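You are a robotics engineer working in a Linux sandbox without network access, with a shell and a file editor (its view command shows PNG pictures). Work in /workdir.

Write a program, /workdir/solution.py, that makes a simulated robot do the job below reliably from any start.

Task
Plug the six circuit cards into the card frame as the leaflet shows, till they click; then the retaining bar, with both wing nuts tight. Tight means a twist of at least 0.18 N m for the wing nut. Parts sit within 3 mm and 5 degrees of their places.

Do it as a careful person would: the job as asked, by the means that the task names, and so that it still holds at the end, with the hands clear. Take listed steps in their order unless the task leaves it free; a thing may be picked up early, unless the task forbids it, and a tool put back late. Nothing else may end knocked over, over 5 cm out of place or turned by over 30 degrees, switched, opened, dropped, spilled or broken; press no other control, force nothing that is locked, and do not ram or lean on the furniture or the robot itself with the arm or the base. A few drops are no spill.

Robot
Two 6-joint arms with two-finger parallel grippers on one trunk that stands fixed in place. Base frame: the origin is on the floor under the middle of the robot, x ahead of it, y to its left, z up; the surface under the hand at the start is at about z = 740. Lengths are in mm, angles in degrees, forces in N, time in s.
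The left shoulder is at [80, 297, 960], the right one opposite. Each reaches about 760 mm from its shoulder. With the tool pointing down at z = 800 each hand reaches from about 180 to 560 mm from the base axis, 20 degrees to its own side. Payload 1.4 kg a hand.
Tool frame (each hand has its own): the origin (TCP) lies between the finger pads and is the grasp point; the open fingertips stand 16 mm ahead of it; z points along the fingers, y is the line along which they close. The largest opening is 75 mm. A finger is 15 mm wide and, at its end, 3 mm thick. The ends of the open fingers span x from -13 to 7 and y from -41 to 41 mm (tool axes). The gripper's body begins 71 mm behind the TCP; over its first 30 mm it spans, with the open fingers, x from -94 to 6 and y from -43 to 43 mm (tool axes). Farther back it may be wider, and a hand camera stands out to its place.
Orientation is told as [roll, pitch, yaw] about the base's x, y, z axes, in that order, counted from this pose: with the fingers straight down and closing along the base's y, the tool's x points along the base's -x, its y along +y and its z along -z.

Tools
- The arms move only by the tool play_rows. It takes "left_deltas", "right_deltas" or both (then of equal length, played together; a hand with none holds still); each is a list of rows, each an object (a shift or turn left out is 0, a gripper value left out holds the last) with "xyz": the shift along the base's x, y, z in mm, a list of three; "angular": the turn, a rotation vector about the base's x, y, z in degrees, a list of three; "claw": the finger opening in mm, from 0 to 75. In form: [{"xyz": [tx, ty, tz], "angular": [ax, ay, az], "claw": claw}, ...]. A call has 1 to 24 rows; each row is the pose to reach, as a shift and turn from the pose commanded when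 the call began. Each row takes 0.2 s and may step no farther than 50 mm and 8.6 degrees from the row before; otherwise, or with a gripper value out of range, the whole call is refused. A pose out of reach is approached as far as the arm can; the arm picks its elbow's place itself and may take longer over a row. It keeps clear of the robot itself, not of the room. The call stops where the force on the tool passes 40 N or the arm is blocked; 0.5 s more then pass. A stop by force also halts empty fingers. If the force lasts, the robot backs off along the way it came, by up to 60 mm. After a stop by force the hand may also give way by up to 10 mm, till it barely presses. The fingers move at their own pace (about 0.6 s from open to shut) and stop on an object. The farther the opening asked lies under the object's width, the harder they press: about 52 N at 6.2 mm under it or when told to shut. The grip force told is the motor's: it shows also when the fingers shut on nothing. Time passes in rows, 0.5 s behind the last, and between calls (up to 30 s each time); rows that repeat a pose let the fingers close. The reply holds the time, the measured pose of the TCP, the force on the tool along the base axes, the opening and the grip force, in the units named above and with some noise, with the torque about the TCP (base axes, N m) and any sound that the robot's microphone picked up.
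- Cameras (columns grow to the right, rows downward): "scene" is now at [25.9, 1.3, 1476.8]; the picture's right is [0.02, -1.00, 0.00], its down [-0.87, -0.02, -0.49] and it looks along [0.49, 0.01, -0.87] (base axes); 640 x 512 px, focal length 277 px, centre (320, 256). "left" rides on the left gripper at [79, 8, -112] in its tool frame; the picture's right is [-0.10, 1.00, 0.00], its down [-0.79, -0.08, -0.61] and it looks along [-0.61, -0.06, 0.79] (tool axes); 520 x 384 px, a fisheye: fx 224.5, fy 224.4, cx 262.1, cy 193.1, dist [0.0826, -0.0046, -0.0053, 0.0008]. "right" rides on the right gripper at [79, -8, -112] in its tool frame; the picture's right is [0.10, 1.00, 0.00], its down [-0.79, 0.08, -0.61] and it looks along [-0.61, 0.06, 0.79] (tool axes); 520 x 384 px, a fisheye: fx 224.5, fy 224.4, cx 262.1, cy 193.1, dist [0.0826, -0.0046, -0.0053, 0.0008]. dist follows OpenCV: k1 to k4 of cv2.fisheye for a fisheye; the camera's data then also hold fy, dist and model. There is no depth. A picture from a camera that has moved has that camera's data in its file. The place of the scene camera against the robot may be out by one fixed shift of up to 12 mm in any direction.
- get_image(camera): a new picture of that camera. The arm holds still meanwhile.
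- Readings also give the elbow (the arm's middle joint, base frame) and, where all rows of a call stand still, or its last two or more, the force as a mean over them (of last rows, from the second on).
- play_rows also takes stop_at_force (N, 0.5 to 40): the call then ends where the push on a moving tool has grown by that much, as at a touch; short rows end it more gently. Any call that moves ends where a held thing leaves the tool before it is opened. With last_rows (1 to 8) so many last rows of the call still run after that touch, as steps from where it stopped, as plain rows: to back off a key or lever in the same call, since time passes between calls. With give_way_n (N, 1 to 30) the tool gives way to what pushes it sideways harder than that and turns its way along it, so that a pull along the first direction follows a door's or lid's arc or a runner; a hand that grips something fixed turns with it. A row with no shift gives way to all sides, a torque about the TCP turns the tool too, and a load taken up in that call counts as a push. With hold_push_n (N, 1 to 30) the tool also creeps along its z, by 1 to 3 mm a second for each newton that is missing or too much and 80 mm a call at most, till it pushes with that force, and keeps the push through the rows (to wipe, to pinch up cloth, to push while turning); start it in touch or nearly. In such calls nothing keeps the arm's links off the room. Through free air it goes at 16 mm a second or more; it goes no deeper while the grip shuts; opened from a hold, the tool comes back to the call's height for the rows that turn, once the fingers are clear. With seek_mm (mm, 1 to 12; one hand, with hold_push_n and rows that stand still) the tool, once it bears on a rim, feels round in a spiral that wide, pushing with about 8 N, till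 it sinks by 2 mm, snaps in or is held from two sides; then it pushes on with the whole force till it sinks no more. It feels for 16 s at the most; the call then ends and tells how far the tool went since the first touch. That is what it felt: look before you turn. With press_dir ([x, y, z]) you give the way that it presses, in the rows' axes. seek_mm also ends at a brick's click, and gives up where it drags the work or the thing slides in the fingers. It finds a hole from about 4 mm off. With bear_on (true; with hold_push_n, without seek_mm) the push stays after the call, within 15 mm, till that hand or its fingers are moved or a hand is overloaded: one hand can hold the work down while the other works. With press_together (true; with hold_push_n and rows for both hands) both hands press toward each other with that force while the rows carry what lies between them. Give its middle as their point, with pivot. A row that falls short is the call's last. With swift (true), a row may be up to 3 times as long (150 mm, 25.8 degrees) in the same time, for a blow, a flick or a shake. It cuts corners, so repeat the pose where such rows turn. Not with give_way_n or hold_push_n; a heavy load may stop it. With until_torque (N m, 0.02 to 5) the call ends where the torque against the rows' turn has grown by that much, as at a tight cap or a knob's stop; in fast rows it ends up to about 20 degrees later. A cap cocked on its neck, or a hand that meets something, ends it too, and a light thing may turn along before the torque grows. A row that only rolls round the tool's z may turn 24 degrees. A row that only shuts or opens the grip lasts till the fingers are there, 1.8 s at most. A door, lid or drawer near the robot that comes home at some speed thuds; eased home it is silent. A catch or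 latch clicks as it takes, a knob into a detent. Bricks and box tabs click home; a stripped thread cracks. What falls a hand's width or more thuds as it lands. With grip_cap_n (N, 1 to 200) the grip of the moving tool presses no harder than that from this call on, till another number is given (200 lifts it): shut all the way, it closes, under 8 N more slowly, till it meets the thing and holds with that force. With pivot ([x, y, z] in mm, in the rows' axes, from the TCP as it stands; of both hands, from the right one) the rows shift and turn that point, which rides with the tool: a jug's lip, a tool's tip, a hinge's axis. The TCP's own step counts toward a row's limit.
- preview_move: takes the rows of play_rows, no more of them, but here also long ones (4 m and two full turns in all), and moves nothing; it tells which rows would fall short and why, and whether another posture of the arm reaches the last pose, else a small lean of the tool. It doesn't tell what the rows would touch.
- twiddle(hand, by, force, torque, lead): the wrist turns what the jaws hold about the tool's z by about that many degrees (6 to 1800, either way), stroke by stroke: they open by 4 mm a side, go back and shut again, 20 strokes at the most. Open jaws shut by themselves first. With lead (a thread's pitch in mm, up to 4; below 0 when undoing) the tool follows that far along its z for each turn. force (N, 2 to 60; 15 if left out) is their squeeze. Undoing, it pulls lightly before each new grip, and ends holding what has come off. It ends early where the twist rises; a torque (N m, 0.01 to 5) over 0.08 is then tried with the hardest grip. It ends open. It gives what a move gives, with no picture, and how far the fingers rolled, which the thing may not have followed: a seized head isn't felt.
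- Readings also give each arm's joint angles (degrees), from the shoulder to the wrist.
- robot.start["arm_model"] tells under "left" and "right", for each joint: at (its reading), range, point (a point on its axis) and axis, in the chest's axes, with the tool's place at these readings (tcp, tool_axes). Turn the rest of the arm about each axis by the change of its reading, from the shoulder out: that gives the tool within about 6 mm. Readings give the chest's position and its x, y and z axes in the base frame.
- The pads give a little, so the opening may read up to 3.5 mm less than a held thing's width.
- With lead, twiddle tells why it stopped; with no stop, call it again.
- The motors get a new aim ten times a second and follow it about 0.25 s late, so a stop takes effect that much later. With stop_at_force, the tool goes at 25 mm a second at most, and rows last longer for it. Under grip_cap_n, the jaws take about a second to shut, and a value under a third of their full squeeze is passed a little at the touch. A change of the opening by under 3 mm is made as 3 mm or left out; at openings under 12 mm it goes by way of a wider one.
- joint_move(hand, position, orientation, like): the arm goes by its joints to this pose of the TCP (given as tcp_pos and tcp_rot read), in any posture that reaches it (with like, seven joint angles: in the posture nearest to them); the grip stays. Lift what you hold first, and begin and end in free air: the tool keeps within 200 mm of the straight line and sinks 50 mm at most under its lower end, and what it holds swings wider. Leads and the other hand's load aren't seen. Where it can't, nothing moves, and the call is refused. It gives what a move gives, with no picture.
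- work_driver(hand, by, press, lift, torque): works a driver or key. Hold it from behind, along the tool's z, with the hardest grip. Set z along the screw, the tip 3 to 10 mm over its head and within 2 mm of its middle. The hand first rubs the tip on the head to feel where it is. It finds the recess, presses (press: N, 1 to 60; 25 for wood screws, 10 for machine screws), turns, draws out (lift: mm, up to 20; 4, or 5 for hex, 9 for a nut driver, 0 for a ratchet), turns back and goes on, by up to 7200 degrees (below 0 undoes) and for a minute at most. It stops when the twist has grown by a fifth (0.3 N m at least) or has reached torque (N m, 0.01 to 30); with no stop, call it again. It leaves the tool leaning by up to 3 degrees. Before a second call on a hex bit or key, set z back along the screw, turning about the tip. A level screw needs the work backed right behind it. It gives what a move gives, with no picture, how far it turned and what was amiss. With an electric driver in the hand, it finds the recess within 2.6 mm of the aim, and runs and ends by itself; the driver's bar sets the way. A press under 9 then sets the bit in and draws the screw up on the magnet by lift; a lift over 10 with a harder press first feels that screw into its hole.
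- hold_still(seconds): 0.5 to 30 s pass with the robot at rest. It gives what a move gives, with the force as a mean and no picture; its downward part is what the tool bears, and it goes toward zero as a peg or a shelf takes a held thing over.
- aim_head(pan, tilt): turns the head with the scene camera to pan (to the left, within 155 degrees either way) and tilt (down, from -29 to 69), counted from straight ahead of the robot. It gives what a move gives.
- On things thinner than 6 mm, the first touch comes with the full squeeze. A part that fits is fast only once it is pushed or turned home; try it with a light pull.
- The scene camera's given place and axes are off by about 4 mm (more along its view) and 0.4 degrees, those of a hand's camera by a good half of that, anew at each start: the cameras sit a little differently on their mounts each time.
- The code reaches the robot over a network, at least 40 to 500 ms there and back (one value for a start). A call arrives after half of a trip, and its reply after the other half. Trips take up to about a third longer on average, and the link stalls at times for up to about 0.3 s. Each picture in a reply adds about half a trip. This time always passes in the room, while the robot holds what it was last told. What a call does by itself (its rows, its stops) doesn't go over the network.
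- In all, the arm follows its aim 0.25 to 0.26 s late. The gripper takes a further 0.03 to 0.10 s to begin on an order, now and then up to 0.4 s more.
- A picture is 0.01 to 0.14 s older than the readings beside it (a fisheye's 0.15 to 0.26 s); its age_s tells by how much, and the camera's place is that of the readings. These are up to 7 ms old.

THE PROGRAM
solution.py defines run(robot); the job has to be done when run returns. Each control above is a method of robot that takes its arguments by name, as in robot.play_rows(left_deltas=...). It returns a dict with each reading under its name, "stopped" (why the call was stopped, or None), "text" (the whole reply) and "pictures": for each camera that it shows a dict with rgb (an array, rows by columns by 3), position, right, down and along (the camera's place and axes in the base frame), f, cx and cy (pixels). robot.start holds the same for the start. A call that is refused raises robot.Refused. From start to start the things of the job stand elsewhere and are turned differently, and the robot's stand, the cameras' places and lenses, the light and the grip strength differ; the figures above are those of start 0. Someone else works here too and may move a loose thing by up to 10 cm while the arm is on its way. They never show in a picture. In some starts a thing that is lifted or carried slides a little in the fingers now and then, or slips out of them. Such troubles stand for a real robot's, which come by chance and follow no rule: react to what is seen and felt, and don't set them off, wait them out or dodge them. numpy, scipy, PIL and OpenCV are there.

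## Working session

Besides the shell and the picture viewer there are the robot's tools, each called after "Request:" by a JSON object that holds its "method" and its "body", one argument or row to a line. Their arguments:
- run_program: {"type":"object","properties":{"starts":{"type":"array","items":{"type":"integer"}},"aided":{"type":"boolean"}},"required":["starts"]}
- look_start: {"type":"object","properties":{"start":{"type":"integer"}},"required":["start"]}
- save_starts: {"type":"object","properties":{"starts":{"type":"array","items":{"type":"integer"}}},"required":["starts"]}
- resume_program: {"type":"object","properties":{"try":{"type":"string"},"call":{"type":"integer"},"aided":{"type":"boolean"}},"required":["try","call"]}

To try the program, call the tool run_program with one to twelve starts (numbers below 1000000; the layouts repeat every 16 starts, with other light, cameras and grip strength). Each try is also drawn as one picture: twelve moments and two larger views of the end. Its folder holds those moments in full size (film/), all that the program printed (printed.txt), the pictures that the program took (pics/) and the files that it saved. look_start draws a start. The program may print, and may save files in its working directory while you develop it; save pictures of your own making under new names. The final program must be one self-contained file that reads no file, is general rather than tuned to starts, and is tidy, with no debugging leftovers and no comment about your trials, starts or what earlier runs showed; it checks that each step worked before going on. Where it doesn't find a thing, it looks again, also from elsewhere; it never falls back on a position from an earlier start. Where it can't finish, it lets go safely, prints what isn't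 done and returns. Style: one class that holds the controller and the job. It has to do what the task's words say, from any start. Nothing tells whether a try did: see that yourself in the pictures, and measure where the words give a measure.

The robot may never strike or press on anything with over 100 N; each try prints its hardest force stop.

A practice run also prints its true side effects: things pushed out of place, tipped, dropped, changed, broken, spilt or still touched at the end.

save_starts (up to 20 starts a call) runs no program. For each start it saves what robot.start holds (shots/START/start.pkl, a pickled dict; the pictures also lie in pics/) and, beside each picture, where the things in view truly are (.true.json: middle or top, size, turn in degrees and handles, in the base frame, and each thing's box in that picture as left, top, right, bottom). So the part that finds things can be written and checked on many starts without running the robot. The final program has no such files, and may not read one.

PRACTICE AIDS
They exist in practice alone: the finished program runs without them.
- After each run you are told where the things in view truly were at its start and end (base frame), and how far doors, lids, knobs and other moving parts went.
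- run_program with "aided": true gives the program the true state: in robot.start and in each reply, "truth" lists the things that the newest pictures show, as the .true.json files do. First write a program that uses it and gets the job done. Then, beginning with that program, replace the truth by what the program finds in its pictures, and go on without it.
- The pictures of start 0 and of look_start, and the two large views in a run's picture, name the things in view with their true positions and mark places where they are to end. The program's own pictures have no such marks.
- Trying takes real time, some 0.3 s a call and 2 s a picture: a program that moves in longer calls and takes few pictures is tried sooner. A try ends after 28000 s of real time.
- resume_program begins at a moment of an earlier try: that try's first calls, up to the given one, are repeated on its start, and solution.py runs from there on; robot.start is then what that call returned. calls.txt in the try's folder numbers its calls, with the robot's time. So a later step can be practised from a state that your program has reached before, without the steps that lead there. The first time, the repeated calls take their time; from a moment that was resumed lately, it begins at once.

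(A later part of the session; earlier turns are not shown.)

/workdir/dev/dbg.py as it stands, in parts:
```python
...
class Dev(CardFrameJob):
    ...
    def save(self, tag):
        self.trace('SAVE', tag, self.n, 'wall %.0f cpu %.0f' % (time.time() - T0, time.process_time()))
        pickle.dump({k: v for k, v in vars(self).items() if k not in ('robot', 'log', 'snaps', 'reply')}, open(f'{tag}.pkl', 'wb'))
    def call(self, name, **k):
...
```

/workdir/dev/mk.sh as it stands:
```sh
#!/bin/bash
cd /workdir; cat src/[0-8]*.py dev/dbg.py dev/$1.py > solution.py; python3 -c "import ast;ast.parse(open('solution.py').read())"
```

Request:
{"method": "run_program", "body": {
  "starts": [0,1,2,3,4,5,6,25,27,28,30,31],
  "aided": true
}}

```text
start 0: the program ran to its end; ended at 53 s after 18 calls; force stops 0; side effects: none; picture: runs/042_start0/film.png
truly, at the start (base frame, mm): card frame middle [412.0, 32.0, 804.0], turned -55.0 degrees; retaining bar middle [398.0, -212.0, 765.0], turned -4.0 degrees; yellow circuit card middle [421.0, 290.0, 789.0], turned -88.0 degrees; blue circuit card middle [303.0, 237.0, 789.0], turned -88.0 degrees; red circuit card middle [423.0, 246.0, 789.0], turned 92.0 degrees; white circuit card middle [300.0, 337.0, 789.0], turned -88.0 degrees; green circuit card middle [420.0, 340.0, 789.0], turned -88.0 degrees; black circuit card middle [301.0, 287.0, 789.0], turned -88.0 degrees; wing nut middle [309.0, -161.0, 756.0], turned 174.0 degrees; wing nut middle [502.0, -302.0, 756.0], turned -125.0 degrees; slotted board middle [391.0, 292.0, 753.0], turned -88.0 degrees; clamp board middle [395.0, -247.0, 751.0], turned -94.0 degrees
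truly, at the end (base frame, mm): card frame middle [412.0, 32.0, 804.0], turned -55.0 degrees; retaining bar middle [398.0, -212.0, 765.0], turned -4.0 degrees; yellow circuit card middle [421.0, 290.0, 789.0], turned -88.0 degrees; blue circuit card middle [303.0, 237.0, 789.0], turned -88.0 degrees; red circuit card middle [423.0, 246.0, 789.0], turned 92.0 degrees; white circuit card middle [300.0, 337.0, 789.0], turned -88.0 degrees; green circuit card middle [420.0, 340.0, 789.0], turned -88.0 degrees; black circuit card middle [301.0, 287.0, 789.0], turned -88.0 degrees; wing nut middle [309.0, -161.0, 756.0], turned 174.0 degrees; wing nut middle [502.0, -302.0, 756.0], turned -125.0 degrees; putty tin middle [470.0, -475.0, 757.0], turned -100.0 degrees; slotted board middle [391.0, 292.0, 753.0], turned -88.0 degrees; clamp board middle [395.0, -247.0, 751.0], turned -94.0 degrees; record brush middle [565.0, -475.0, 759.0], turned -8.0 degrees
Stopping: Can't get local object 'main.<locals>.drop'.
Not in place: yellow card, blue card, red card, white card, green card, black card, bar.

start 1: the program ran to its end; ended at 62 s after 18 calls; force stops 0; side effects: none; picture: runs/042_start1/film.png
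truly, at the start (base frame, mm): card frame middle [443.0, 101.0, 804.0], turned 168.0 degrees; retaining bar middle [414.0, -167.0, 765.0], turned 0.0 degrees; yellow circuit card middle [467.0, 311.0, 789.0], turned -91.0 degrees; blue circuit card middle [347.0, 262.0, 789.0], turned -91.0 degrees; red circuit card middle [467.0, 266.0, 789.0], turned 89.0 degrees; white circuit card middle [348.0, 362.0, 789.0], turned -91.0 degrees; green circuit card middle [468.0, 361.0, 789.0], turned -91.0 degrees; black circuit card middle [347.0, 312.0, 789.0], turned -91.0 degrees; wing nut middle [534.0, -208.0, 756.0], turned -78.0 degrees; wing nut middle [464.0, -244.0, 756.0], turned -142.0 degrees; clamp board middle [415.0, -202.0, 751.0], turned -90.0 degrees; slotted board middle [437.0, 314.0, 753.0], turned -91.0 degrees
truly, at the end (base frame, mm): card frame middle [443.0, 101.0, 804.0], turned 168.0 degrees; retaining bar middle [414.0, -167.0, 765.0], turned 0.0 degrees; yellow circuit card middle [467.0, 311.0, 789.0], turned -91.0 degrees; blue circuit card middle [347.0, 262.0, 789.0], turned -91.0 degrees; red circuit card middle [467.0, 266.0, 789.0], turned 89.0 degrees; white circuit card middle [348.0, 362.0, 789.0], turned -91.0 degrees; green circuit card middle [468.0, 361.0, 789.0], turned -91.0 degrees; black circuit card middle [347.0, 312.0, 789.0], turned -91.0 degrees; wing nut middle [534.0, -208.0, 756.0], turned -78.0 degrees; wing nut middle [464.0, -244.0, 756.0], turned -142.0 degrees; slotted board middle [437.0, 314.0, 753.0], turned -91.0 degrees; putty tin middle [520.0, -425.0, 757.0], turned -100.0 degrees; clamp board middle [415.0, -202.0, 751.0], turned -90.0 degrees
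Stopping: Can't get local object 'main.<locals>.drop'.
Not in place: yellow card, blue card, red card, white card, green card, black card, bar.

start 2: the program ran to its end; ended at 55 s after 18 calls; force stops 0; side effects: none; picture: runs/042_start2/film.png
truly, at the start (base frame, mm): card frame middle [442.0, 33.0, 804.0], turned -131.0 degrees; retaining bar middle [478.0, -201.0, 765.0], turned -5.0 degrees; yellow circuit card middle [521.0, 274.0, 789.0], turned -91.0 degrees; blue circuit card middle [400.0, 228.0, 789.0], turned -91.0 degrees; red circuit card middle [520.0, 230.0, 789.0], turned 89.0 degrees; white circuit card middle [402.0, 328.0, 789.0], turned -91.0 degrees; green circuit card middle [522.0, 324.0, 789.0], turned -91.0 degrees; black circuit card middle [401.0, 278.0, 789.0], turned -91.0 degrees; wing nut middle [517.0, -160.0, 756.0], turned -137.0 degrees; wing nut middle [334.0, -309.0, 756.0], turned -123.0 degrees; clamp board middle [476.0, -236.0, 751.0], turned -95.0 degrees; slotted board middle [491.0, 278.0, 753.0], turned -91.0 degrees
truly, at the end (base frame, mm): card frame middle [442.0, 33.0, 804.0], turned -131.0 degrees; retaining bar middle [478.0, -201.0, 765.0], turned -5.0 degrees; yellow circuit card middle [521.0, 274.0, 789.0], turned -91.0 degrees; blue circuit card middle [400.0, 228.0, 789.0], turned -91.0 degrees; red circuit card middle [520.0, 230.0, 789.0], turned 89.0 degrees; white circuit card middle [402.0, 328.0, 789.0], turned -91.0 degrees; green circuit card middle [522.0, 324.0, 789.0], turned -91.0 degrees; black circuit card middle [401.0, 278.0, 789.0], turned -91.0 degrees; wing nut middle [517.0, -160.0, 756.0], turned -137.0 degrees; wing nut middle [334.0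, -309.0, 756.0], turned -123.0 degrees; slotted board middle [491.0, 278.0, 753.0], turned -91.0 degrees; putty tin middle [570.0, -475.0, 757.0], turned -100.0 degrees
Stopping: Can't get local object 'main.<locals>.drop'.
Not in place: yellow card, blue card, red card, white card, green card, black card, bar.

start 3: the program ran to its end; ended at 57 s after 18 calls; force stops 0; side effects: none; picture: runs/042_start3/film.png
truly, at the start (base frame, mm): card frame middle [495.0, -63.0, 804.0], turned -50.0 degrees; retaining bar middle [496.0, -290.0, 765.0], turned -6.0 degrees; yellow circuit card middle [519.0, 184.0, 789.0], turned -87.0 degrees; blue circuit card middle [401.0, 128.0, 789.0], turned -87.0 degrees; red circuit card middle [521.0, 139.0, 789.0], turned 93.0 degrees; white circuit card middle [396.0, 228.0, 789.0], turned -87.0 degrees; green circuit card middle [516.0, 234.0, 789.0], turned -87.0 degrees; black circuit card middle [399.0, 178.0, 789.0], turned -87.0 degrees; wing nut middle [490.0, -209.0, 746.0], turned -1.0 degrees; wing nut middle [522.0, -401.0, 756.0], turned -1.0 degrees; clamp board middle [493.0, -324.0, 751.0], turned -96.0 degrees; putty tin middle [570.0, -575.0, 757.0], turned -100.0 degrees; slotted board middle [489.0, 185.0, 753.0], turned -87.0 degrees
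truly, at the end (base frame, mm): card frame middle [495.0, -63.0, 804.0], turned -50.0 degrees; retaining bar middle [496.0, -290.0, 765.0], turned -6.0 degrees; yellow circuit card middle [519.0, 184.0, 789.0], turned -87.0 degrees; blue circuit card middle [401.0, 128.0, 789.0], turned -87.0 degrees; red circuit card middle [521.0, 139.0, 789.0], turned 93.0 degrees; white circuit card middle [396.0, 228.0, 789.0], turned -87.0 degrees; green circuit card middle [516.0, 234.0, 789.0], turned -87.0 degrees; black circuit card middle [399.0, 178.0, 789.0], turned -87.0 degrees; wing nut middle [490.0, -209.0, 746.0], turned -1.0 degrees; wing nut middle [522.0, -401.0, 756.0], turned -1.0 degrees; clamp board middle [493.0, -324.0, 751.0], turned -96.0 degrees
Stopping: Can't get local object 'main.<locals>.drop'.
Not in place: yellow card, blue card, red card, white card, green card, black card, bar.

start 4: the program ran to its end; ended at 59 s after 18 calls; force stops 0; side effects: none; picture: runs/042_start4/film.png
truly, at the start (base frame, mm): card frame middle [402.0, -33.0, 804.0], turned 83.0 degrees; retaining bar middle [475.0, -241.0, 765.0], turned 3.0 degrees; yellow circuit card middle [531.0, 221.0, 789.0], turned -91.0 degrees; blue circuit card middle [410.0, 173.0, 789.0], turned -91.0 degrees; red circuit card middle [530.0, 176.0, 789.0], turned 89.0 degrees; white circuit card middle [412.0, 273.0, 789.0], turned -91.0 degrees; green circuit card middle [532.0, 271.0, 789.0], turned -91.0 degrees; black circuit card middle [411.0, 223.0, 789.0], turned -91.0 degrees; wing nut middle [366.0, -297.0, 756.0], turned 19.0 degrees; wing nut middle [457.0, -317.0, 756.0], turned -3.0 degrees; clamp board middle [477.0, -276.0, 751.0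], turned -87.0 degrees; slotted board middle [501.0, 224.0, 753.0], turned -91.0 degrees
truly, at the end (base frame, mm): card frame middle [402.0, -33.0, 804.0], turned 83.0 degrees; retaining bar middle [475.0, -241.0, 765.0], turned 3.0 degrees; yellow circuit card middle [531.0, 221.0, 789.0], turned -91.0 degrees; blue circuit card middle [410.0, 173.0, 789.0], turned -91.0 degrees; red circuit card middle [530.0, 176.0, 789.0], turned 89.0 degrees; white circuit card middle [412.0, 273.0, 789.0], turned -91.0 degrees; green circuit card middle [532.0, 271.0, 789.0], turned -91.0 degrees; black circuit card middle [411.0, 223.0, 789.0], turned -91.0 degrees; wing nut middle [366.0, -297.0, 756.0], turned 19.0 degrees; wing nut middle [457.0, -317.0, 756.0], turned -3.0 degrees; clamp board middle [477.0, -276.0, 751.0], turned -87.0 degrees; putty tin middle [570.0, -525.0, 757.0], turned -100.0 degrees
Stopping: Can't get local object 'main.<locals>.drop'.
Not in place: yellow card, blue card, red card, white card, green card, black card, bar.

start 5: the program ran to its end; ended at 90 s after 43 calls; force stops 0; side effects: none; picture: runs/042_start5/film.png
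truly, at the start (base frame, mm): card frame middle [304.0, 74.0, 804.0], turned -33.0 degrees; retaining bar middle [350.0, -126.0, 765.0], turned -4.0 degrees; yellow circuit card middle [346.0, 316.0, 789.0], turned -89.0 degrees; blue circuit card middle [227.0, 263.0, 789.0], turned -89.0 degrees; red circuit card middle [347.0, 271.0, 789.0], turned 91.0 degrees; white circuit card middle [225.0, 363.0, 789.0], turned -89.0 degrees; green circuit card middle [345.0, 366.0, 789.0], turned -89.0 degrees; black circuit card middle [226.0, 313.0, 789.0], turned -89.0 degrees; wing nut middle [187.0, -162.0, 749.0], turned 33.0 degrees; wing nut middle [269.0, -230.0, 756.0], turned 71.0 degrees; slotted board middle [316.0, 318.0, 753.0], turned -89.0 degrees; clamp board middle [348.0, -161.0, 751.0], turned -94.0 degrees; control unit leaflet middle [648.0, 72.0, 873.0], turned -94.0 degrees
truly, at the end (base frame, mm): card frame middle [326.0, 53.0, 804.0], turned -32.0 degrees; retaining bar middle [350.0, -126.0, 765.0], turned -4.0 degrees; yellow circuit card middle [346.0, 316.0, 789.0], turned -89.0 degrees; blue circuit card middle [227.0, 263.0, 789.0], turned -89.0 degrees; red circuit card middle [347.0, 271.0, 789.0], turned 91.0 degrees; white circuit card middle [225.0, 363.0, 789.0], turned -89.0 degrees; green circuit card middle [345.0, 366.0, 789.0], turned -89.0 degrees; black circuit card middle [226.0, 313.0, 789.0], turned -89.0 degrees; wing nut middle [187.0, -162.0, 749.0], turned 33.0 degrees; wing nut middle [269.0, -230.0, 756.0], turned 71.0 degrees; slotted board middle [316.0, 318.0, 753.0], turned -89.0 degrees; putty tin middle [420.0, -425.0, 757.0], turned -100.0 degrees; record brush middle [515.0, -425.0, 759.0], turned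 -8.0 degrees; clamp board middle [348.0, -161.0, 751.0], turned -94.0 degrees; wooden case middle [525.0, -590.0, 755.0], turned -90.0 degrees; fluid bottle middle [605.0, -430.0, 782.0], turned -90.0 degrees
Stopping: Can't get local object 'main.<locals>.drop'.
Not in place: yellow card, blue card, red card, white card, green card, black card, bar.

start 6: the program ran to its end; ended at 55 s after 18 calls; force stops 0; side effects: none; picture: runs/042_start6/film.png
truly, at the start (base frame, mm): card frame middle [395.0, 10.0, 804.0], turned 162.0 degrees; retaining bar middle [367.0, -281.0, 765.0], turned 6.0 degrees; yellow circuit card middle [416.0, 236.0, 789.0], turned -92.0 degrees; blue circuit card middle [294.0, 190.0, 789.0], turned -92.0 degrees; red circuit card middle [414.0, 191.0, 789.0], turned 88.0 degrees; white circuit card middle [298.0, 290.0, 789.0], turned -92.0 degrees; green circuit card middle [418.0, 286.0, 789.0], turned -92.0 degrees; black circuit card middle [296.0, 240.0, 789.0], turned -92.0 degrees; wing nut middle [475.0, -330.0, 756.0], turned 104.0 degrees; wing nut middle [303.0, -244.0, 756.0], turned 85.0 degrees; clamp board middle [370.0, -316.0, 751.0], turned -84.0 degrees; slotted board middle [386.0, 239.0, 753.0], turned -92.0 degrees; control unit leaflet middle [676.0, -66.0, 873.0], turned -85.0 degrees
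truly, at the end (base frame, mm): card frame middle [395.0, 10.0, 804.0], turned 162.0 degrees; retaining bar middle [367.0, -281.0, 765.0], turned 6.0 degrees; yellow circuit card middle [416.0, 236.0, 789.0], turned -92.0 degrees; blue circuit card middle [294.0, 190.0, 789.0], turned -92.0 degrees; red circuit card middle [414.0, 191.0, 789.0], turned 88.0 degrees; white circuit card middle [298.0, 290.0, 789.0], turned -92.0 degrees; green circuit card middle [418.0, 286.0, 789.0], turned -92.0 degrees; black circuit card middle [296.0, 240.0, 789.0], turned -92.0 degrees; wing nut middle [475.0, -330.0, 756.0], turned 104.0 degrees; wing nut middle [303.0, -244.0, 756.0], turned 85.0 degrees; clamp board middle [370.0, -316.0, 751.0], turned -84.0 degrees; putty tin middle [470.0, -525.0, 757.0], turned -100.0 degrees; slotted board middle [386.0, 239.0, 753.0], turned -92.0 degrees
Stopping: Can't get local object 'main.<locals>.drop'.
Not in place: yellow card, blue card, red card, white card, green card, black card, bar.

start 25: the program ran to its end; ended at 55 s after 18 calls; force stops 0; side effects: none; picture: runs/042_start25/film.png
truly, at the start (base frame, mm): card frame middle [452.0, 140.0, 804.0], turned -175.0 degrees; retaining bar middle [490.0, -135.0, 765.0], turned 0.0 degrees; yellow circuit card middle [527.0, 319.0, 789.0], turned -92.0 degrees; blue circuit card middle [405.0, 273.0, 789.0], turned -92.0 degrees; red circuit card middle [525.0, 275.0, 789.0], turned 88.0 degrees; white circuit card middle [408.0, 373.0, 789.0], turned -92.0 degrees; green circuit card middle [528.0, 369.0, 789.0], turned -92.0 degrees; black circuit card middle [407.0, 323.0, 789.0], turned -92.0 degrees; wing nut middle [329.0, -181.0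, 749.0], turned 137.0 degrees; wing nut middle [432.0, -79.0, 749.0], turned -40.0 degrees; slotted board middle [497.0, 323.0, 753.0], turned -92.0 degrees; clamp board middle [490.0, -170.0, 751.0], turned -90.0 degrees
truly, at the end (base frame, mm): card frame middle [452.0, 140.0, 804.0], turned -175.0 degrees; retaining bar middle [490.0, -135.0, 765.0], turned 0.0 degrees; yellow circuit card middle [527.0, 319.0, 789.0], turned -92.0 degrees; blue circuit card middle [405.0, 273.0, 789.0], turned -92.0 degrees; red circuit card middle [525.0, 275.0, 789.0], turned 88.0 degrees; white circuit card middle [408.0, 373.0, 789.0], turned -92.0 degrees; green circuit card middle [528.0, 369.0, 789.0], turned -92.0 degrees; black circuit card middle [407.0, 323.0, 789.0], turned -92.0 degrees; wing nut middle [329.0, -181.0, 749.0], turned 137.0 degrees; wing nut middle [432.0, -79.0, 749.0], turned -40.0 degrees; slotted board middle [497.0, 323.0, 753.0], turned -92.0 degrees
Stopping: Can't get local object 'main.<locals>.drop'.
Not in place: yellow card, blue card, red card, white card, green card, black card, bar.

start 27: the program ran to its end; ended at 130 s after 51 calls; force stops 0; side effects: none; picture: runs/042_start27/film.png
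truly, at the start (base frame, mm): card frame middle [527.0, -30.0, 804.0], turned -9.0 degrees; retaining bar middle [518.0, -281.0, 765.0], turned 6.0 degrees; yellow circuit card middle [562.0, 170.0, 789.0], turned -85.0 degrees; blue circuit card middle [447.0, 109.0, 789.0], turned -85.0 degrees; red circuit card middle [566.0, 126.0, 789.0], turned 95.0 degrees; white circuit card middle [438.0, 209.0, 789.0], turned -85.0 degrees; green circuit card middle [557.0, 220.0, 789.0], turned -85.0 degrees; black circuit card middle [443.0, 159.0, 789.0], turned -85.0 degrees; wing nut middle [491.0, -387.0, 756.0], turned -146.0 degrees; wing nut middle [518.0, -237.0, 756.0], turned -97.0 degrees; clamp board middle [521.0, -316.0, 751.0], turned -84.0 degrees
truly, at the end (base frame, mm): card frame middle [505.0, -35.0, 804.0], turned -14.0 degrees; retaining bar middle [518.0, -281.0, 765.0], turned 6.0 degrees; yellow circuit card middle [562.0, 170.0, 789.0], turned -85.0 degrees; blue circuit card middle [447.0, 109.0, 789.0], turned -85.0 degrees; red circuit card middle [566.0, 126.0, 789.0], turned 95.0 degrees; white circuit card middle [438.0, 209.0, 789.0], turned -85.0 degrees; green circuit card middle [557.0, 220.0, 789.0], turned -85.0 degrees; black circuit card middle [443.0, 159.0, 789.0], turned -85.0 degrees; wing nut middle [491.0, -387.0, 756.0], turned -146.0 degrees; wing nut middle [518.0, -237.0, 756.0], turned -97.0 degrees; clamp board middle [521.0, -316.0, 751.0], turned -84.0 degrees
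Stopping: Can't get local object 'main.<locals>.drop'.
Not in place: yellow card, blue card, red card, white card, green card, black card, bar.

start 28: the program ran to its end; ended at 51 s after 17 calls; force stops 0; side effects: none; picture: runs/042_start28/film.png
truly, at the start (base frame, mm): card frame middle [365.0, -87.0, 804.0], turned -23.0 degrees; retaining bar middle [396.0, -302.0, 765.0], turned -4.0 degrees; yellow circuit card middle [412.0, 152.0, 789.0], turned -92.0 degrees; blue circuit card middle [291.0, 106.0, 789.0], turned -92.0 degrees; red circuit card middle [411.0, 107.0, 789.0], turned 88.0 degrees; white circuit card middle [294.0, 206.0, 789.0], turned -92.0 degrees; green circuit card middle [414.0, 202.0, 789.0], turned -92.0 degrees; black circuit card middle [292.0, 156.0, 789.0], turned -92.0 degrees; wing nut middle [292.0, -419.0, 750.0], turned -163.0 degrees; wing nut middle [368.0, -346.0, 756.0], turned -55.0 degrees; slotted board middle [382.0, 156.0, 753.0], turned -92.0 degrees; clamp board middle [394.0, -337.0, 751.0], turned -94.0 degrees; control unit leaflet middle [699.0, -171.0, 873.0], turned -96.0 degrees
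truly, at the end (base frame, mm): card frame middle [365.0, -87.0, 804.0], turned -23.0 degrees; retaining bar middle [396.0, -302.0, 765.0], turned -4.0 degrees; yellow circuit card middle [412.0, 152.0, 789.0], turned -92.0 degrees; blue circuit card middle [291.0, 106.0, 789.0], turned -92.0 degrees; red circuit card middle [411.0, 107.0, 789.0], turned 88.0 degrees; white circuit card middle [294.0, 206.0, 789.0], turned -92.0 degrees; green circuit card middle [414.0, 202.0, 789.0], turned -92.0 degrees; black circuit card middle [292.0, 156.0, 789.0], turned -92.0 degrees; wing nut middle [292.0, -419.0, 750.0], turned -163.0 degrees; wing nut middle [368.0, -346.0, 756.0], turned -55.0 degrees; clamp board middle [394.0, -337.0, 751.0], turned -94.0 degrees; putty tin middle [470.0, -575.0, 757.0], turned -100.0 degrees; record brush middle [565.0, -575.0, 759.0], turned -8.0 degrees; slotted board middle [382.0, 156.0, 753.0], turned -92.0 degrees
Stopping: Can't get local object 'main.<locals>.drop'.
Not in place: yellow card, blue card, red card, white card, green card, black card, bar.

start 30: the program ran to its end; ended at 55 s after 18 calls; force stops 0; side effects: none; picture: runs/042_start30/film.png
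truly, at the start (base frame, mm): card frame middle [469.0, -125.0, 804.0], turned -9.0 degrees; retaining bar middle [482.0, -310.0, 765.0], turned -5.0 degrees; yellow circuit card middle [506.0, 96.0, 789.0], turned -94.0 degrees; blue circuit card middle [383.0, 55.0, 789.0], turned -94.0 degrees; red circuit card middle [503.0, 52.0, 789.0], turned 86.0 degrees; white circuit card middle [390.0, 155.0, 789.0], turned -94.0 degrees; green circuit card middle [509.0, 146.0, 789.0], turned -94.0 degrees; black circuit card middle [386.0, 105.0, 789.0], turned -94.0 degrees; wing nut middle [497.0, -424.0, 756.0], turned -111.0 degrees; wing nut middle [548.0, -391.0, 756.0], turned 27.0 degrees; clamp board middle [479.0, -345.0, 751.0], turned -95.0 degrees; putty tin middle [570.0, -625.0, 757.0], turned -100.0 degrees; slotted board middle [476.0, 101.0, 753.0], turned -94.0 degrees
truly, at the end (base frame, mm): card frame middle [469.0, -125.0, 804.0], turned -9.0 degrees; retaining bar middle [482.0, -310.0, 765.0], turned -5.0 degrees; yellow circuit card middle [506.0, 96.0, 789.0], turned -94.0 degrees; blue circuit card middle [383.0, 55.0, 789.0], turned -94.0 degrees; red circuit card middle [503.0, 52.0, 789.0], turned 86.0 degrees; white circuit card middle [390.0, 155.0, 789.0], turned -94.0 degrees; green circuit card middle [509.0, 146.0, 789.0], turned -94.0 degrees; black circuit card middle [386.0, 105.0, 789.0], turned -94.0 degrees; wing nut middle [497.0, -424.0, 756.0], turned -111.0 degrees; wing nut middle [548.0, -391.0, 756.0], turned 27.0 degrees; clamp board middle [479.0, -345.0, 751.0], turned -95.0 degrees
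Stopping: Can't get local object 'main.<locals>.drop'.
Not in place: yellow card, blue card, red card, white card, green card, black card, bar.

start 31: the program ran to its end; ended at 53 s after 18 calls; force stops 0; side effects: none; picture: runs/042_start31/film.png
truly, at the start (base frame, mm): card frame middle [427.0, 31.0, 804.0], turned -70.0 degrees; retaining bar middle [446.0, -214.0, 765.0], turned 3.0 degrees; yellow circuit card middle [464.0, 289.0, 789.0], turned -91.0 degrees; blue circuit card middle [343.0, 240.0, 789.0], turned -91.0 degrees; red circuit card middle [463.0, 244.0, 789.0], turned 89.0 degrees; white circuit card middle [345.0, 340.0, 789.0], turned -91.0 degrees; green circuit card middle [465.0, 339.0, 789.0], turned -91.0 degrees; black circuit card middle [344.0, 290.0, 789.0], turned -91.0 degrees; wing nut middle [350.0, -173.0, 756.0], turned 168.0 degrees; wing nut middle [306.0, -308.0, 756.0], turned 59.0 degrees; slotted board middle [434.0, 292.0, 753.0], turned -91.0 degrees; clamp board middle [448.0, -249.0, 751.0], turned -87.0 degrees
truly, at the end (base frame, mm): card frame middle [427.0, 31.0, 804.0], turned -70.0 degrees; retaining bar middle [446.0, -214.0, 765.0], turned 3.0 degrees; yellow circuit card middle [464.0, 289.0, 789.0], turned -91.0 degrees; blue circuit card middle [343.0, 240.0, 789.0], turned -91.0 degrees; red circuit card middle [463.0, 244.0, 789.0], turned 89.0 degrees; white circuit card middle [345.0, 340.0, 789.0], turned -91.0 degrees; green circuit card middle [465.0, 339.0, 789.0], turned -91.0 degrees; black circuit card middle [344.0, 290.0, 789.0], turned -91.0 degrees; wing nut middle [350.0, -173.0, 756.0], turned 168.0 degrees; wing nut middle [306.0, -308.0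, 756.0], turned 59.0 degrees; slotted board middle [434.0, 292.0, 753.0], turned -91.0 degrees; putty tin middle [520.0, -475.0, 757.0], turned -100.0 degrees; clamp board middle [448.0, -249.0, 751.0], turned -87.0 degrees
Stopping: Can't get local object 'main.<locals>.drop'.
Not in place: yellow card, blue card, red card, white card, green card, black card, bar.
```

```bash
cd /workdir && sed -i "s/if k not in ('robot', 'log', 'snaps', 'reply')}/if k not in ('robot', 'log', 'snaps', 'reply') and not callable(v)}/" dev/dbg.py && grep -n "callable" dev/dbg.py | cut -c1-80 && dev/mk.sh x45; rm -rf runs/042_*
```

```text
21:        pickle.dump({k: v for k, v in vars(self).items() if k not in ('robot'
```

Request:
{"method": "run_program", "body": {
  "starts": [0,1,2,3,4,5,6,25,27,28],
  "aided": true
}}

```text
start 0: the program ran to its end; ended at 355 s after 175 calls; force stops 0; side effects: cf white on the floor; picture: runs/043_start0/film.png
truly, at the start (base frame, mm): card frame middle [412.0, 32.0, 804.0], turned -55.0 degrees; retaining bar middle [398.0, -212.0, 765.0], turned -4.0 degrees; yellow circuit card middle [421.0, 290.0, 789.0], turned -88.0 degrees; blue circuit card middle [303.0, 237.0, 789.0], turned -88.0 degrees; red circuit card middle [423.0, 246.0, 789.0], turned 92.0 degrees; white circuit card middle [300.0, 337.0, 789.0], turned -88.0 degrees; green circuit card middle [420.0, 340.0, 789.0], turned -88.0 degrees; black circuit card middle [301.0, 287.0, 789.0], turned -88.0 degrees; wing nut middle [309.0, -161.0, 756.0], turned 174.0 degrees; wing nut middle [502.0, -302.0, 756.0], turned -125.0 degrees; slotted board middle [391.0, 292.0, 753.0], turned -88.0 degrees; clamp board middle [395.0, -247.0, 751.0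], turned -94.0 degrees
truly, at the end (base frame, mm): card frame middle [412.0, 32.0, 804.0], turned -55.0 degrees; retaining bar middle [398.0, -212.0, 765.0], turned -4.0 degrees; yellow circuit card middle [361.0, 105.0, 810.0], turned -55.0 degrees; blue circuit card middle [382.0, 76.0, 810.0], turned -55.0 degrees; red circuit card middle [403.0, 46.0, 809.0], turned -55.0 degrees; white circuit card middle [-257.0, 339.0, 7.0], turned 103.0 degrees; green circuit card middle [444.0, -13.0, 810.0], turned -55.0 degrees; black circuit card middle [464.0, -42.0, 810.0], turned -55.0 degrees; wing nut middle [309.0, -161.0, 756.0], turned 174.0 degrees; wing nut middle [502.0, -302.0, 756.0], turned -125.0 degrees; slotted board middle [391.0, 292.0, 753.0], turned -88.0 degrees; putty tin middle [470.0, -475.0, 757.0], turned -100.0 degrees; clamp board middle [395.0, -247.0, 751.0], turned -94.0 degrees; record brush middle [565.0, -475.0, 759.0], turned -8.0 degrees
Looking again: dropped.
Looking again: dropped.
Setback: the white card lies out of reach.
Setback: the white card lies out of reach.
Setback: the white card lies out of reach.
Setback: the white card lies out of reach.
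Setback: the white card lies out of reach.
Setback: the white card lies out of reach.
Setback: the white card lies out of reach.
Setback: the white card lies out of reach.
Setback: the white card lies out of reach.
Setback: the white card lies out of reach.
Not in place: white card, bar.

start 1: the program ran to its end; ended at 528 s after 209 calls; force stops 0; side effects: none; picture: runs/043_start1/film.png
truly, at the start (base frame, mm): card frame middle [443.0, 101.0, 804.0], turned 168.0 degrees; retaining bar middle [414.0, -167.0, 765.0], turned 0.0 degrees; yellow circuit card middle [467.0, 311.0, 789.0], turned -91.0 degrees; blue circuit card middle [347.0, 262.0, 789.0], turned -91.0 degrees; red circuit card middle [467.0, 266.0, 789.0], turned 89.0 degrees; white circuit card middle [348.0, 362.0, 789.0], turned -91.0 degrees; green circuit card middle [468.0, 361.0, 789.0], turned -91.0 degrees; black circuit card middle [347.0, 312.0, 789.0], turned -91.0 degrees; wing nut middle [534.0, -208.0, 756.0], turned -78.0 degrees; wing nut middle [464.0, -244.0, 756.0], turned -142.0 degrees; clamp board middle [415.0, -202.0, 751.0], turned -90.0 degrees; slotted board middle [437.0, 314.0, 753.0], turned -91.0 degrees
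truly, at the end (base frame, mm): card frame middle [443.0, 101.0, 804.0], turned 168.0 degrees; retaining bar middle [414.0, -167.0, 765.0], turned 0.0 degrees; yellow circuit card middle [475.0, 224.0, 756.0], turned -91.0 degrees; blue circuit card middle [495.0, 89.0, 810.0], turned 168.0 degrees; red circuit card middle [459.0, 97.0, 809.0], turned 169.0 degrees; white circuit card middle [424.0, 104.0, 809.0], turned 168.0 degrees; green circuit card middle [389.0, 111.0, 810.0], turned 169.0 degrees; black circuit card middle [353.0, 119.0, 810.0], turned 168.0 degrees; wing nut middle [534.0, -208.0, 756.0], turned -78.0 degrees; wing nut middle [464.0, -244.0, 756.0], turned -142.0 degrees; slotted board middle [437.0, 314.0, 753.0], turned -91.0 degrees; putty tin middle [520.0, -425.0, 757.0], turned -100.0 degrees; clamp board middle [415.0, -202.0, 751.0], turned -90.0 degrees
Looking again: dropped.
Setback: the yellow card lies out of reach.
Setback: the yellow card lies out of reach.
Setback: the yellow card lies out of reach.
Setback: the yellow card lies out of reach.
Setback: the yellow card lies out of reach.
Looking again: dropped.
Setback: the white card lies out of reach.
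Setback: the white card lies out of reach.
Setback: the white card lies out of reach.
Setback: the white card lies out of reach.
Setback: the white card lies out of reach.
Setback: the yellow card lies out of reach.
Setback: the yellow card lies out of reach.
Setback: the yellow card lies out of reach.
Setback: the yellow card lies out of reach.
Setback: the yellow card lies out of reach.
Not in place: yellow card, bar.

start 2: the program ran to its end; ended at 376 s after 178 calls; force stops 0; side effects: none; picture: runs/043_start2/film.png
truly, at the start (base frame, mm): card frame middle [442.0, 33.0, 804.0], turned -131.0 degrees; retaining bar middle [478.0, -201.0, 765.0], turned -5.0 degrees; yellow circuit card middle [521.0, 274.0, 789.0], turned -91.0 degrees; blue circuit card middle [400.0, 228.0, 789.0], turned -91.0 degrees; red circuit card middle [520.0, 230.0, 789.0], turned 89.0 degrees; white circuit card middle [402.0, 328.0, 789.0], turned -91.0 degrees; green circuit card middle [522.0, 324.0, 789.0], turned -91.0 degrees; black circuit card middle [401.0, 278.0, 789.0], turned -91.0 degrees; wing nut middle [517.0, -160.0, 756.0], turned -137.0 degrees; wing nut middle [334.0, -309.0, 756.0], turned -123.0 degrees; clamp board middle [476.0, -236.0, 751.0], turned -95.0 degrees; slotted board middle [491.0, 278.0, 753.0], turned -91.0 degrees
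truly, at the end (base frame, mm): card frame middle [442.0, 33.0, 804.0], turned -131.0 degrees; retaining bar middle [478.0, -201.0, 765.0], turned -5.0 degrees; yellow circuit card middle [733.0, 15.0, 776.0], turned -169.0 degrees; blue circuit card middle [476.0, 72.0, 810.0], turned -131.0 degrees; red circuit card middle [453.0, 45.0, 809.0], turned -131.0 degrees; white circuit card middle [429.0, 18.0, 809.0], turned -131.0 degrees; green circuit card middle [405.0, -9.0, 809.0], turned -131.0 degrees; black circuit card middle [381.0, -36.0, 809.0], turned -131.0 degrees; wing nut middle [517.0, -160.0, 756.0], turned -137.0 degrees; wing nut middle [334.0, -309.0, 756.0], turned -123.0 degrees; slotted board middle [491.0, 278.0, 753.0], turned -91.0 degrees
Looking again: dropped.
Setback: the yellow card lies out of reach.
Setback: the yellow card lies out of reach.
Setback: the yellow card lies out of reach.
Setback: the yellow card lies out of reach.
Setback: the yellow card lies out of reach.
Looking again: dropped.
Setback: the yellow card lies out of reach.
Setback: the yellow card lies out of reach.
Setback: the yellow card lies out of reach.
Setback: the yellow card lies out of reach.
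Setback: the yellow card lies out of reach.
Not in place: yellow card, bar.

start 3: the program ran to its end; ended at 667 s after 271 calls; force stops 0; side effects: none; picture: runs/043_start3/film.png
truly, at the start (base frame, mm): card frame middle [495.0, -63.0, 804.0], turned -50.0 degrees; retaining bar middle [496.0, -290.0, 765.0], turned -6.0 degrees; yellow circuit card middle [519.0, 184.0, 789.0], turned -87.0 degrees; blue circuit card middle [401.0, 128.0, 789.0], turned -87.0 degrees; red circuit card middle [521.0, 139.0, 789.0], turned 93.0 degrees; white circuit card middle [396.0, 228.0, 789.0], turned -87.0 degrees; green circuit card middle [516.0, 234.0, 789.0], turned -87.0 degrees; black circuit card middle [399.0, 178.0, 789.0], turned -87.0 degrees; wing nut middle [490.0, -209.0, 746.0], turned -1.0 degrees; wing nut middle [522.0, -401.0, 756.0], turned -1.0 degrees; clamp board middle [493.0, -324.0, 751.0], turned -96.0 degrees; putty tin middle [570.0, -575.0, 757.0], turned -100.0 degrees; slotted board middle [489.0, 185.0, 753.0], turned -87.0 degrees
truly, at the end (base frame, mm): card frame middle [495.0, -63.0, 804.0], turned -50.0 degrees; retaining bar middle [496.0, -290.0, 765.0], turned -6.0 degrees; yellow circuit card middle [514.0, 116.0, 766.0], turned 93.0 degrees; blue circuit card middle [462.0, -23.0, 810.0], turned -50.0 degrees; red circuit card middle [485.0, -50.0, 810.0], turned -49.0 degrees; white circuit card middle [482.0, 55.0, 772.0], turned -140.0 degrees; green circuit card middle [531.0, -105.0, 810.0], turned -50.0 degrees; black circuit card middle [554.0, -133.0, 809.0], turned -50.0 degrees; wing nut middle [490.0, -209.0, 746.0], turned -1.0 degrees; wing nut middle [522.0, -401.0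, 756.0], turned -1.0 degrees; clamp board middle [493.0, -324.0, 751.0], turned -96.0 degrees
Looking again: dropped.
Setback: the yellow card lies out of reach.
Setback: the yellow card lies out of reach.
Setback: the yellow card lies out of reach.
Setback: the yellow card lies out of reach.
Setback: the yellow card lies out of reach.
Looking again: the red is not where it was.
Looking again: dropped.
Setback: the white card lies out of reach.
Setback: the white card lies out of reach.
Setback: the white card lies out of reach.
Setback: the white card lies out of reach.
Setback: the white card lies out of reach.
Looking again: the yellow is not where it was.
Looking again: the yellow is not where it was.
Setback: the yellow card lies out of reach.
Setback: the yellow card lies out of reach.
Setback: the yellow card lies out of reach.
Setback: the yellow card lies out of reach.
Setback: the yellow card lies out of reach.
Setback: the white card lies out of reach.
Setback: the white card lies out of reach.
Setback: the white card lies out of reach.
Setback: the white card lies out of reach.
Setback: the white card lies out of reach.
Not in place: yellow card, white card, bar.

start 4: the program ran to its end; ended at 547 s after 227 calls; force stops 0; side effects: none; picture: runs/043_start4/film.png
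truly, at the start (base frame, mm): card frame middle [402.0, -33.0, 804.0], turned 83.0 degrees; retaining bar middle [475.0, -241.0, 765.0], turned 3.0 degrees; yellow circuit card middle [531.0, 221.0, 789.0], turned -91.0 degrees; blue circuit card middle [410.0, 173.0, 789.0], turned -91.0 degrees; red circuit card middle [530.0, 176.0, 789.0], turned 89.0 degrees; white circuit card middle [412.0, 273.0, 789.0], turned -91.0 degrees; green circuit card middle [532.0, 271.0, 789.0], turned -91.0 degrees; black circuit card middle [411.0, 223.0, 789.0], turned -91.0 degrees; wing nut middle [366.0, -297.0, 756.0], turned 19.0 degrees; wing nut middle [457.0, -317.0, 756.0], turned -3.0 degrees; clamp board middle [477.0, -276.0, 751.0], turned -87.0 degrees; slotted board middle [501.0, 224.0, 753.0], turned -91.0 degrees
truly, at the end (base frame, mm): card frame middle [402.0, -33.0, 804.0], turned 83.0 degrees; retaining bar middle [475.0, -241.0, 765.0], turned 3.0 degrees; yellow circuit card middle [390.0, -120.0, 810.0], turned 83.0 degrees; blue circuit card middle [395.0, -85.0, 810.0], turned 83.0 degrees; red circuit card middle [556.0, 156.0, 765.0], turned 142.0 degrees; white circuit card middle [404.0, -13.0, 810.0], turned 83.0 degrees; green circuit card middle [408.0, 23.0, 809.0], turned 83.0 degrees; black circuit card middle [413.0, 59.0, 809.0], turned 83.0 degrees; wing nut middle [366.0, -297.0, 756.0], turned 19.0 degrees; wing nut middle [457.0, -317.0, 756.0], turned -3.0 degrees; clamp board middle [477.0, -276.0, 751.0], turned -87.0 degrees; putty tin middle [570.0, -525.0, 757.0], turned -100.0 degrees
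Looking again: dropped.
Setback: the red card lies out of reach.
Setback: the red card lies out of reach.
Setback: the red card lies out of reach.
Setback: the red card lies out of reach.
Setback: the red card lies out of reach.
Looking again: dropped.
Setback: the red card lies out of reach.
Setback: the red card lies out of reach.
Setback: the red card lies out of reach.
Setback: the red card lies out of reach.
Setback: the red card lies out of reach.
Not in place: red card, bar.

start 5: the program ran to its end; ended at 564 s after 283 calls; force stops 0; side effects: none; picture: runs/043_start5/film.png
truly, at the start (base frame, mm): card frame middle [304.0, 74.0, 804.0], turned -33.0 degrees; retaining bar middle [350.0, -126.0, 765.0], turned -4.0 degrees; yellow circuit card middle [346.0, 316.0, 789.0], turned -89.0 degrees; blue circuit card middle [227.0, 263.0, 789.0], turned -89.0 degrees; red circuit card middle [347.0, 271.0, 789.0], turned 91.0 degrees; white circuit card middle [225.0, 363.0, 789.0], turned -89.0 degrees; green circuit card middle [345.0, 366.0, 789.0], turned -89.0 degrees; black circuit card middle [226.0, 313.0, 789.0], turned -89.0 degrees; wing nut middle [187.0, -162.0, 749.0], turned 33.0 degrees; wing nut middle [269.0, -230.0, 756.0], turned 71.0 degrees; slotted board middle [316.0, 318.0, 753.0], turned -89.0 degrees; clamp board middle [348.0, -161.0, 751.0], turned -94.0 degrees; control unit leaflet middle [648.0, 72.0, 873.0], turned -94.0 degrees
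truly, at the end (base frame, mm): card frame middle [324.0, 55.0, 804.0], turned -32.0 degrees; retaining bar middle [350.0, -126.0, 765.0], turned -4.0 degrees; yellow circuit card middle [249.0, 102.0, 810.0], turned -32.0 degrees; blue circuit card middle [280.0, 83.0, 810.0], turned -32.0 degrees; red circuit card middle [310.0, 64.0, 810.0], turned -32.0 degrees; white circuit card middle [341.0, 45.0, 810.0], turned -32.0 degrees; green circuit card middle [345.0, 313.0, 778.0], turned 91.0 degrees; black circuit card middle [402.0, 6.0, 810.0], turned -32.0 degrees; wing nut middle [187.0, -162.0, 749.0], turned 33.0 degrees; wing nut middle [269.0, -230.0, 756.0], turned 71.0 degrees; slotted board middle [316.0, 318.0, 753.0], turned -89.0 degrees; putty tin middle [420.0, -425.0, 757.0], turned -100.0 degrees; record brush middle [515.0, -425.0, 759.0], turned -8.0 degrees; clamp board middle [348.0, -161.0, 751.0], turned -94.0 degrees; wooden case middle [525.0, -590.0, 755.0], turned -90.0 degrees
Setback: the yellow card does not go home.
Looking again: dropped.
Looking again: dropped.
Setback: the green card lies out of reach.
Setback: the green card lies out of reach.
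Setback: the green card lies out of reach.
Setback: the green card lies out of reach.
Setback: the green card lies out of reach.
Setback: the green card lies out of reach.
Setback: the green card lies out of reach.
Setback: the green card lies out of reach.
Setback: the green card lies out of reach.
Setback: the green card lies out of reach.
Not in place: green card, bar.

start 6: the program ran to its end; ended at 1146 s after 479 calls; force stops 0; side effects: none; picture: runs/043_start6/film.png
truly, at the start (base frame, mm): card frame middle [395.0, 10.0, 804.0], turned 162.0 degrees; retaining bar middle [367.0, -281.0, 765.0], turned 6.0 degrees; yellow circuit card middle [416.0, 236.0, 789.0], turned -92.0 degrees; blue circuit card middle [294.0, 190.0, 789.0], turned -92.0 degrees; red circuit card middle [414.0, 191.0, 789.0], turned 88.0 degrees; white circuit card middle [298.0, 290.0, 789.0], turned -92.0 degrees; green circuit card middle [418.0, 286.0, 789.0], turned -92.0 degrees; black circuit card middle [296.0, 240.0, 789.0], turned -92.0 degrees; wing nut middle [475.0, -330.0, 756.0], turned 104.0 degrees; wing nut middle [303.0, -244.0, 756.0], turned 85.0 degrees; clamp board middle [370.0, -316.0, 751.0], turned -84.0 degrees; slotted board middle [386.0, 239.0, 753.0], turned -92.0 degrees; control unit leaflet middle [676.0, -66.0, 873.0], turned -85.0 degrees
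truly, at the end (base frame, mm): card frame middle [395.0, 10.0, 804.0], turned 162.0 degrees; retaining bar middle [367.0, -281.0, 765.0], turned 6.0 degrees; yellow circuit card middle [479.0, -18.0, 810.0], turned 162.0 degrees; blue circuit card middle [311.0, 131.0, 763.0], turned -81.0 degrees; red circuit card middle [411.0, 4.0, 810.0], turned 162.0 degrees; white circuit card middle [376.0, 16.0, 810.0], turned 162.0 degrees; green circuit card middle [342.0, 27.0, 810.0], turned 162.0 degrees; black circuit card middle [308.0, 39.0, 809.0], turned 162.0 degrees; wing nut middle [475.0, -330.0, 756.0], turned 104.0 degrees; wing nut middle [303.0, -244.0, 756.0], turned 85.0 degrees; clamp board middle [370.0, -316.0, 751.0], turned -84.0 degrees; putty tin middle [470.0, -525.0, 757.0], turned -100.0 degrees; slotted board middle [385.0, 245.0, 753.0], turned -92.0 degrees; record brush middle [565.0, -525.0, 759.0], turned -8.0 degrees
Looking again: dropped.
Looking again: the blue is not where it was.
Looking again: the blue is not where it was.
Looking again: the blue is not where it was.
Looking again: the blue is not where it was.
Looking again: the blue is not where it was.
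Looking again: the blue is not where it was.
Looking again: the blue is not where it was.
Looking again: the blue is not where it was.
Looking again: the blue is not where it was.
Looking again: the blue is not where it was.
Looking again: the blue is not where it was.
Looking again: the blue is not where it was.
Looking again: the blue is not where it was.
Looking again: dropped.
Looking again: the red is not where it was.
Looking again: the red is not where it was.
Setback: the blue card does not go into a holder.
Setback: the blue card does not go into a holder.
Setback: something is in the way of the left hand.
Setback: the blue card does not go into a holder.
Setback: something is in the way of the left hand.
Not in place: blue card, bar.

start 25: the program ran to its end; ended at 412 s after 200 calls; force stops 0; side effects: none; picture: runs/043_start25/film.png
truly, at the start (base frame, mm): card frame middle [452.0, 140.0, 804.0], turned -175.0 degrees; retaining bar middle [490.0, -135.0, 765.0], turned 0.0 degrees; yellow circuit card middle [527.0, 319.0, 789.0], turned -92.0 degrees; blue circuit card middle [405.0, 273.0, 789.0], turned -92.0 degrees; red circuit card middle [525.0, 275.0, 789.0], turned 88.0 degrees; white circuit card middle [408.0, 373.0, 789.0], turned -92.0 degrees; green circuit card middle [528.0, 369.0, 789.0], turned -92.0 degrees; black circuit card middle [407.0, 323.0, 789.0], turned -92.0 degrees; wing nut middle [329.0, -181.0, 749.0], turned 137.0 degrees; wing nut middle [432.0, -79.0, 749.0], turned -40.0 degrees; slotted board middle [497.0, 323.0, 753.0], turned -92.0 degrees; clamp board middle [490.0, -170.0, 751.0], turned -90.0 degrees
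truly, at the end (base frame, mm): card frame middle [452.0, 140.0, 804.0], turned -175.0 degrees; retaining bar middle [490.0, -135.0, 765.0], turned 0.0 degrees; yellow circuit card middle [541.0, 147.0, 810.0], turned -175.0 degrees; blue circuit card middle [505.0, 144.0, 810.0], turned -175.0 degrees; red circuit card middle [469.0, 141.0, 810.0], turned -175.0 degrees; white circuit card middle [335.0, 324.0, 759.0], turned 178.0 degrees; green circuit card middle [397.0, 134.0, 810.0], turned -175.0 degrees; black circuit card middle [361.0, 131.0, 810.0], turned -175.0 degrees; wing nut middle [329.0, -181.0, 749.0], turned 137.0 degrees; wing nut middle [432.0, -79.0, 749.0], turned -40.0 degrees; slotted board middle [497.0, 323.0, 753.0], turned -92.0 degrees
Setback: the yellow card does not go home.
Looking again: dropped.
Looking again: dropped.
Setback: the white card lies out of reach.
Setback: the white card lies out of reach.
Setback: the white card lies out of reach.
Setback: the white card lies out of reach.
Setback: the white card lies out of reach.
Setback: the white card lies out of reach.
Setback: the white card lies out of reach.
Setback: the white card lies out of reach.
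Setback: the white card lies out of reach.
Setback: the white card lies out of reach.
Not in place: white card, bar.

start 27: the program ran to its end; ended at 617 s after 256 calls; force stops 0; side effects: none; picture: runs/043_start27/film.png
truly, at the start (base frame, mm): card frame middle [527.0, -30.0, 804.0], turned -9.0 degrees; retaining bar middle [518.0, -281.0, 765.0], turned 6.0 degrees; yellow circuit card middle [562.0, 170.0, 789.0], turned -85.0 degrees; blue circuit card middle [447.0, 109.0, 789.0], turned -85.0 degrees; red circuit card middle [566.0, 126.0, 789.0], turned 95.0 degrees; white circuit card middle [438.0, 209.0, 789.0], turned -85.0 degrees; green circuit card middle [557.0, 220.0, 789.0], turned -85.0 degrees; black circuit card middle [443.0, 159.0, 789.0], turned -85.0 degrees; wing nut middle [491.0, -387.0, 756.0], turned -146.0 degrees; wing nut middle [518.0, -237.0, 756.0], turned -97.0 degrees; clamp board middle [521.0, -316.0, 751.0], turned -84.0 degrees
truly, at the end (base frame, mm): card frame middle [496.0, -31.0, 804.0], turned -13.0 degrees; retaining bar middle [518.0, -281.0, 765.0], turned 6.0 degrees; yellow circuit card middle [410.0, -10.0, 810.0], turned -14.0 degrees; blue circuit card middle [445.0, -18.0, 809.0], turned -14.0 degrees; red circuit card middle [480.0, -27.0, 810.0], turned -13.0 degrees; white circuit card middle [515.0, -35.0, 809.0], turned -14.0 degrees; green circuit card middle [548.0, 173.0, 781.0], turned 101.0 degrees; black circuit card middle [585.0, -52.0, 809.0], turned -14.0 degrees; wing nut middle [491.0, -387.0, 756.0], turned -146.0 degrees; wing nut middle [518.0, -237.0, 756.0], turned -97.0 degrees; clamp board middle [521.0, -316.0, 751.0], turned -84.0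 degrees
Setback: the left arm finds no clear way.
Setback: the red card does not go into a holder.
Looking again: dropped.
Setback: the green is not to be seen.
Setback: the green card lies out of reach.
Setback: the green card lies out of reach.
Setback: the green card lies out of reach.
Setback: the green card lies out of reach.
Setback: the green card lies out of reach.
Setback: the green card lies out of reach.
Setback: the green card lies out of reach.
Setback: the green card lies out of reach.
Setback: the green card lies out of reach.
Not in place: green card, bar.

start 28: the program ran to its end; ended at 478 s after 215 calls; force stops 0; side effects: none; picture: runs/043_start28/film.png
truly, at the start (base frame, mm): card frame middle [365.0, -87.0, 804.0], turned -23.0 degrees; retaining bar middle [396.0, -302.0, 765.0], turned -4.0 degrees; yellow circuit card middle [412.0, 152.0, 789.0], turned -92.0 degrees; blue circuit card middle [291.0, 106.0, 789.0], turned -92.0 degrees; red circuit card middle [411.0, 107.0, 789.0], turned 88.0 degrees; white circuit card middle [294.0, 206.0, 789.0], turned -92.0 degrees; green circuit card middle [414.0, 202.0, 789.0], turned -92.0 degrees; black circuit card middle [292.0, 156.0, 789.0], turned -92.0 degrees; wing nut middle [292.0, -419.0, 750.0], turned -163.0 degrees; wing nut middle [368.0, -346.0, 756.0], turned -55.0 degrees; slotted board middle [382.0, 156.0, 753.0], turned -92.0 degrees; clamp board middle [394.0, -337.0, 751.0], turned -94.0 degrees; control unit leaflet middle [699.0, -171.0, 873.0], turned -96.0 degrees
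truly, at the end (base frame, mm): card frame middle [365.0, -87.0, 804.0], turned -23.0 degrees; retaining bar middle [396.0, -302.0, 765.0], turned -4.0 degrees; yellow circuit card middle [284.0, -52.0, 810.0], turned -24.0 degrees; red circuit card middle [350.0, -80.0, 809.0], turned -23.0 degrees; white circuit card middle [383.0, -94.0, 810.0], turned -24.0 degrees; green circuit card middle [416.0, -109.0, 810.0], turned -24.0 degrees; black circuit card middle [450.0, -123.0, 810.0], turned -23.0 degrees; wing nut middle [292.0, -419.0, 750.0], turned -163.0 degrees; wing nut middle [368.0, -346.0, 756.0], turned -55.0 degrees; clamp board middle [394.0, -337.0, 751.0], turned -94.0 degrees; putty tin middle [470.0, -575.0, 757.0], turned -100.0 degrees; record brush middle [565.0, -575.0, 759.0], turned -8.0 degrees; slotted board middle [382.0, 156.0, 753.0], turned -92.0 degrees
Looking again: dropped.
Looking again: the blue is not where it was.
Setback: the blue card lies out of reach.
Setback: the blue card lies out of reach.
Setback: the blue card lies out of reach.
Setback: the blue card lies out of reach.
Setback: the blue card lies out of reach.
Looking again: dropped.
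Setback: the blue card lies out of reach.
Setback: the blue card lies out of reach.
Setback: the blue card lies out of reach.
Setback: the blue card lies out of reach.
Setback: the blue card lies out of reach.
Not in place: blue card, bar.
```

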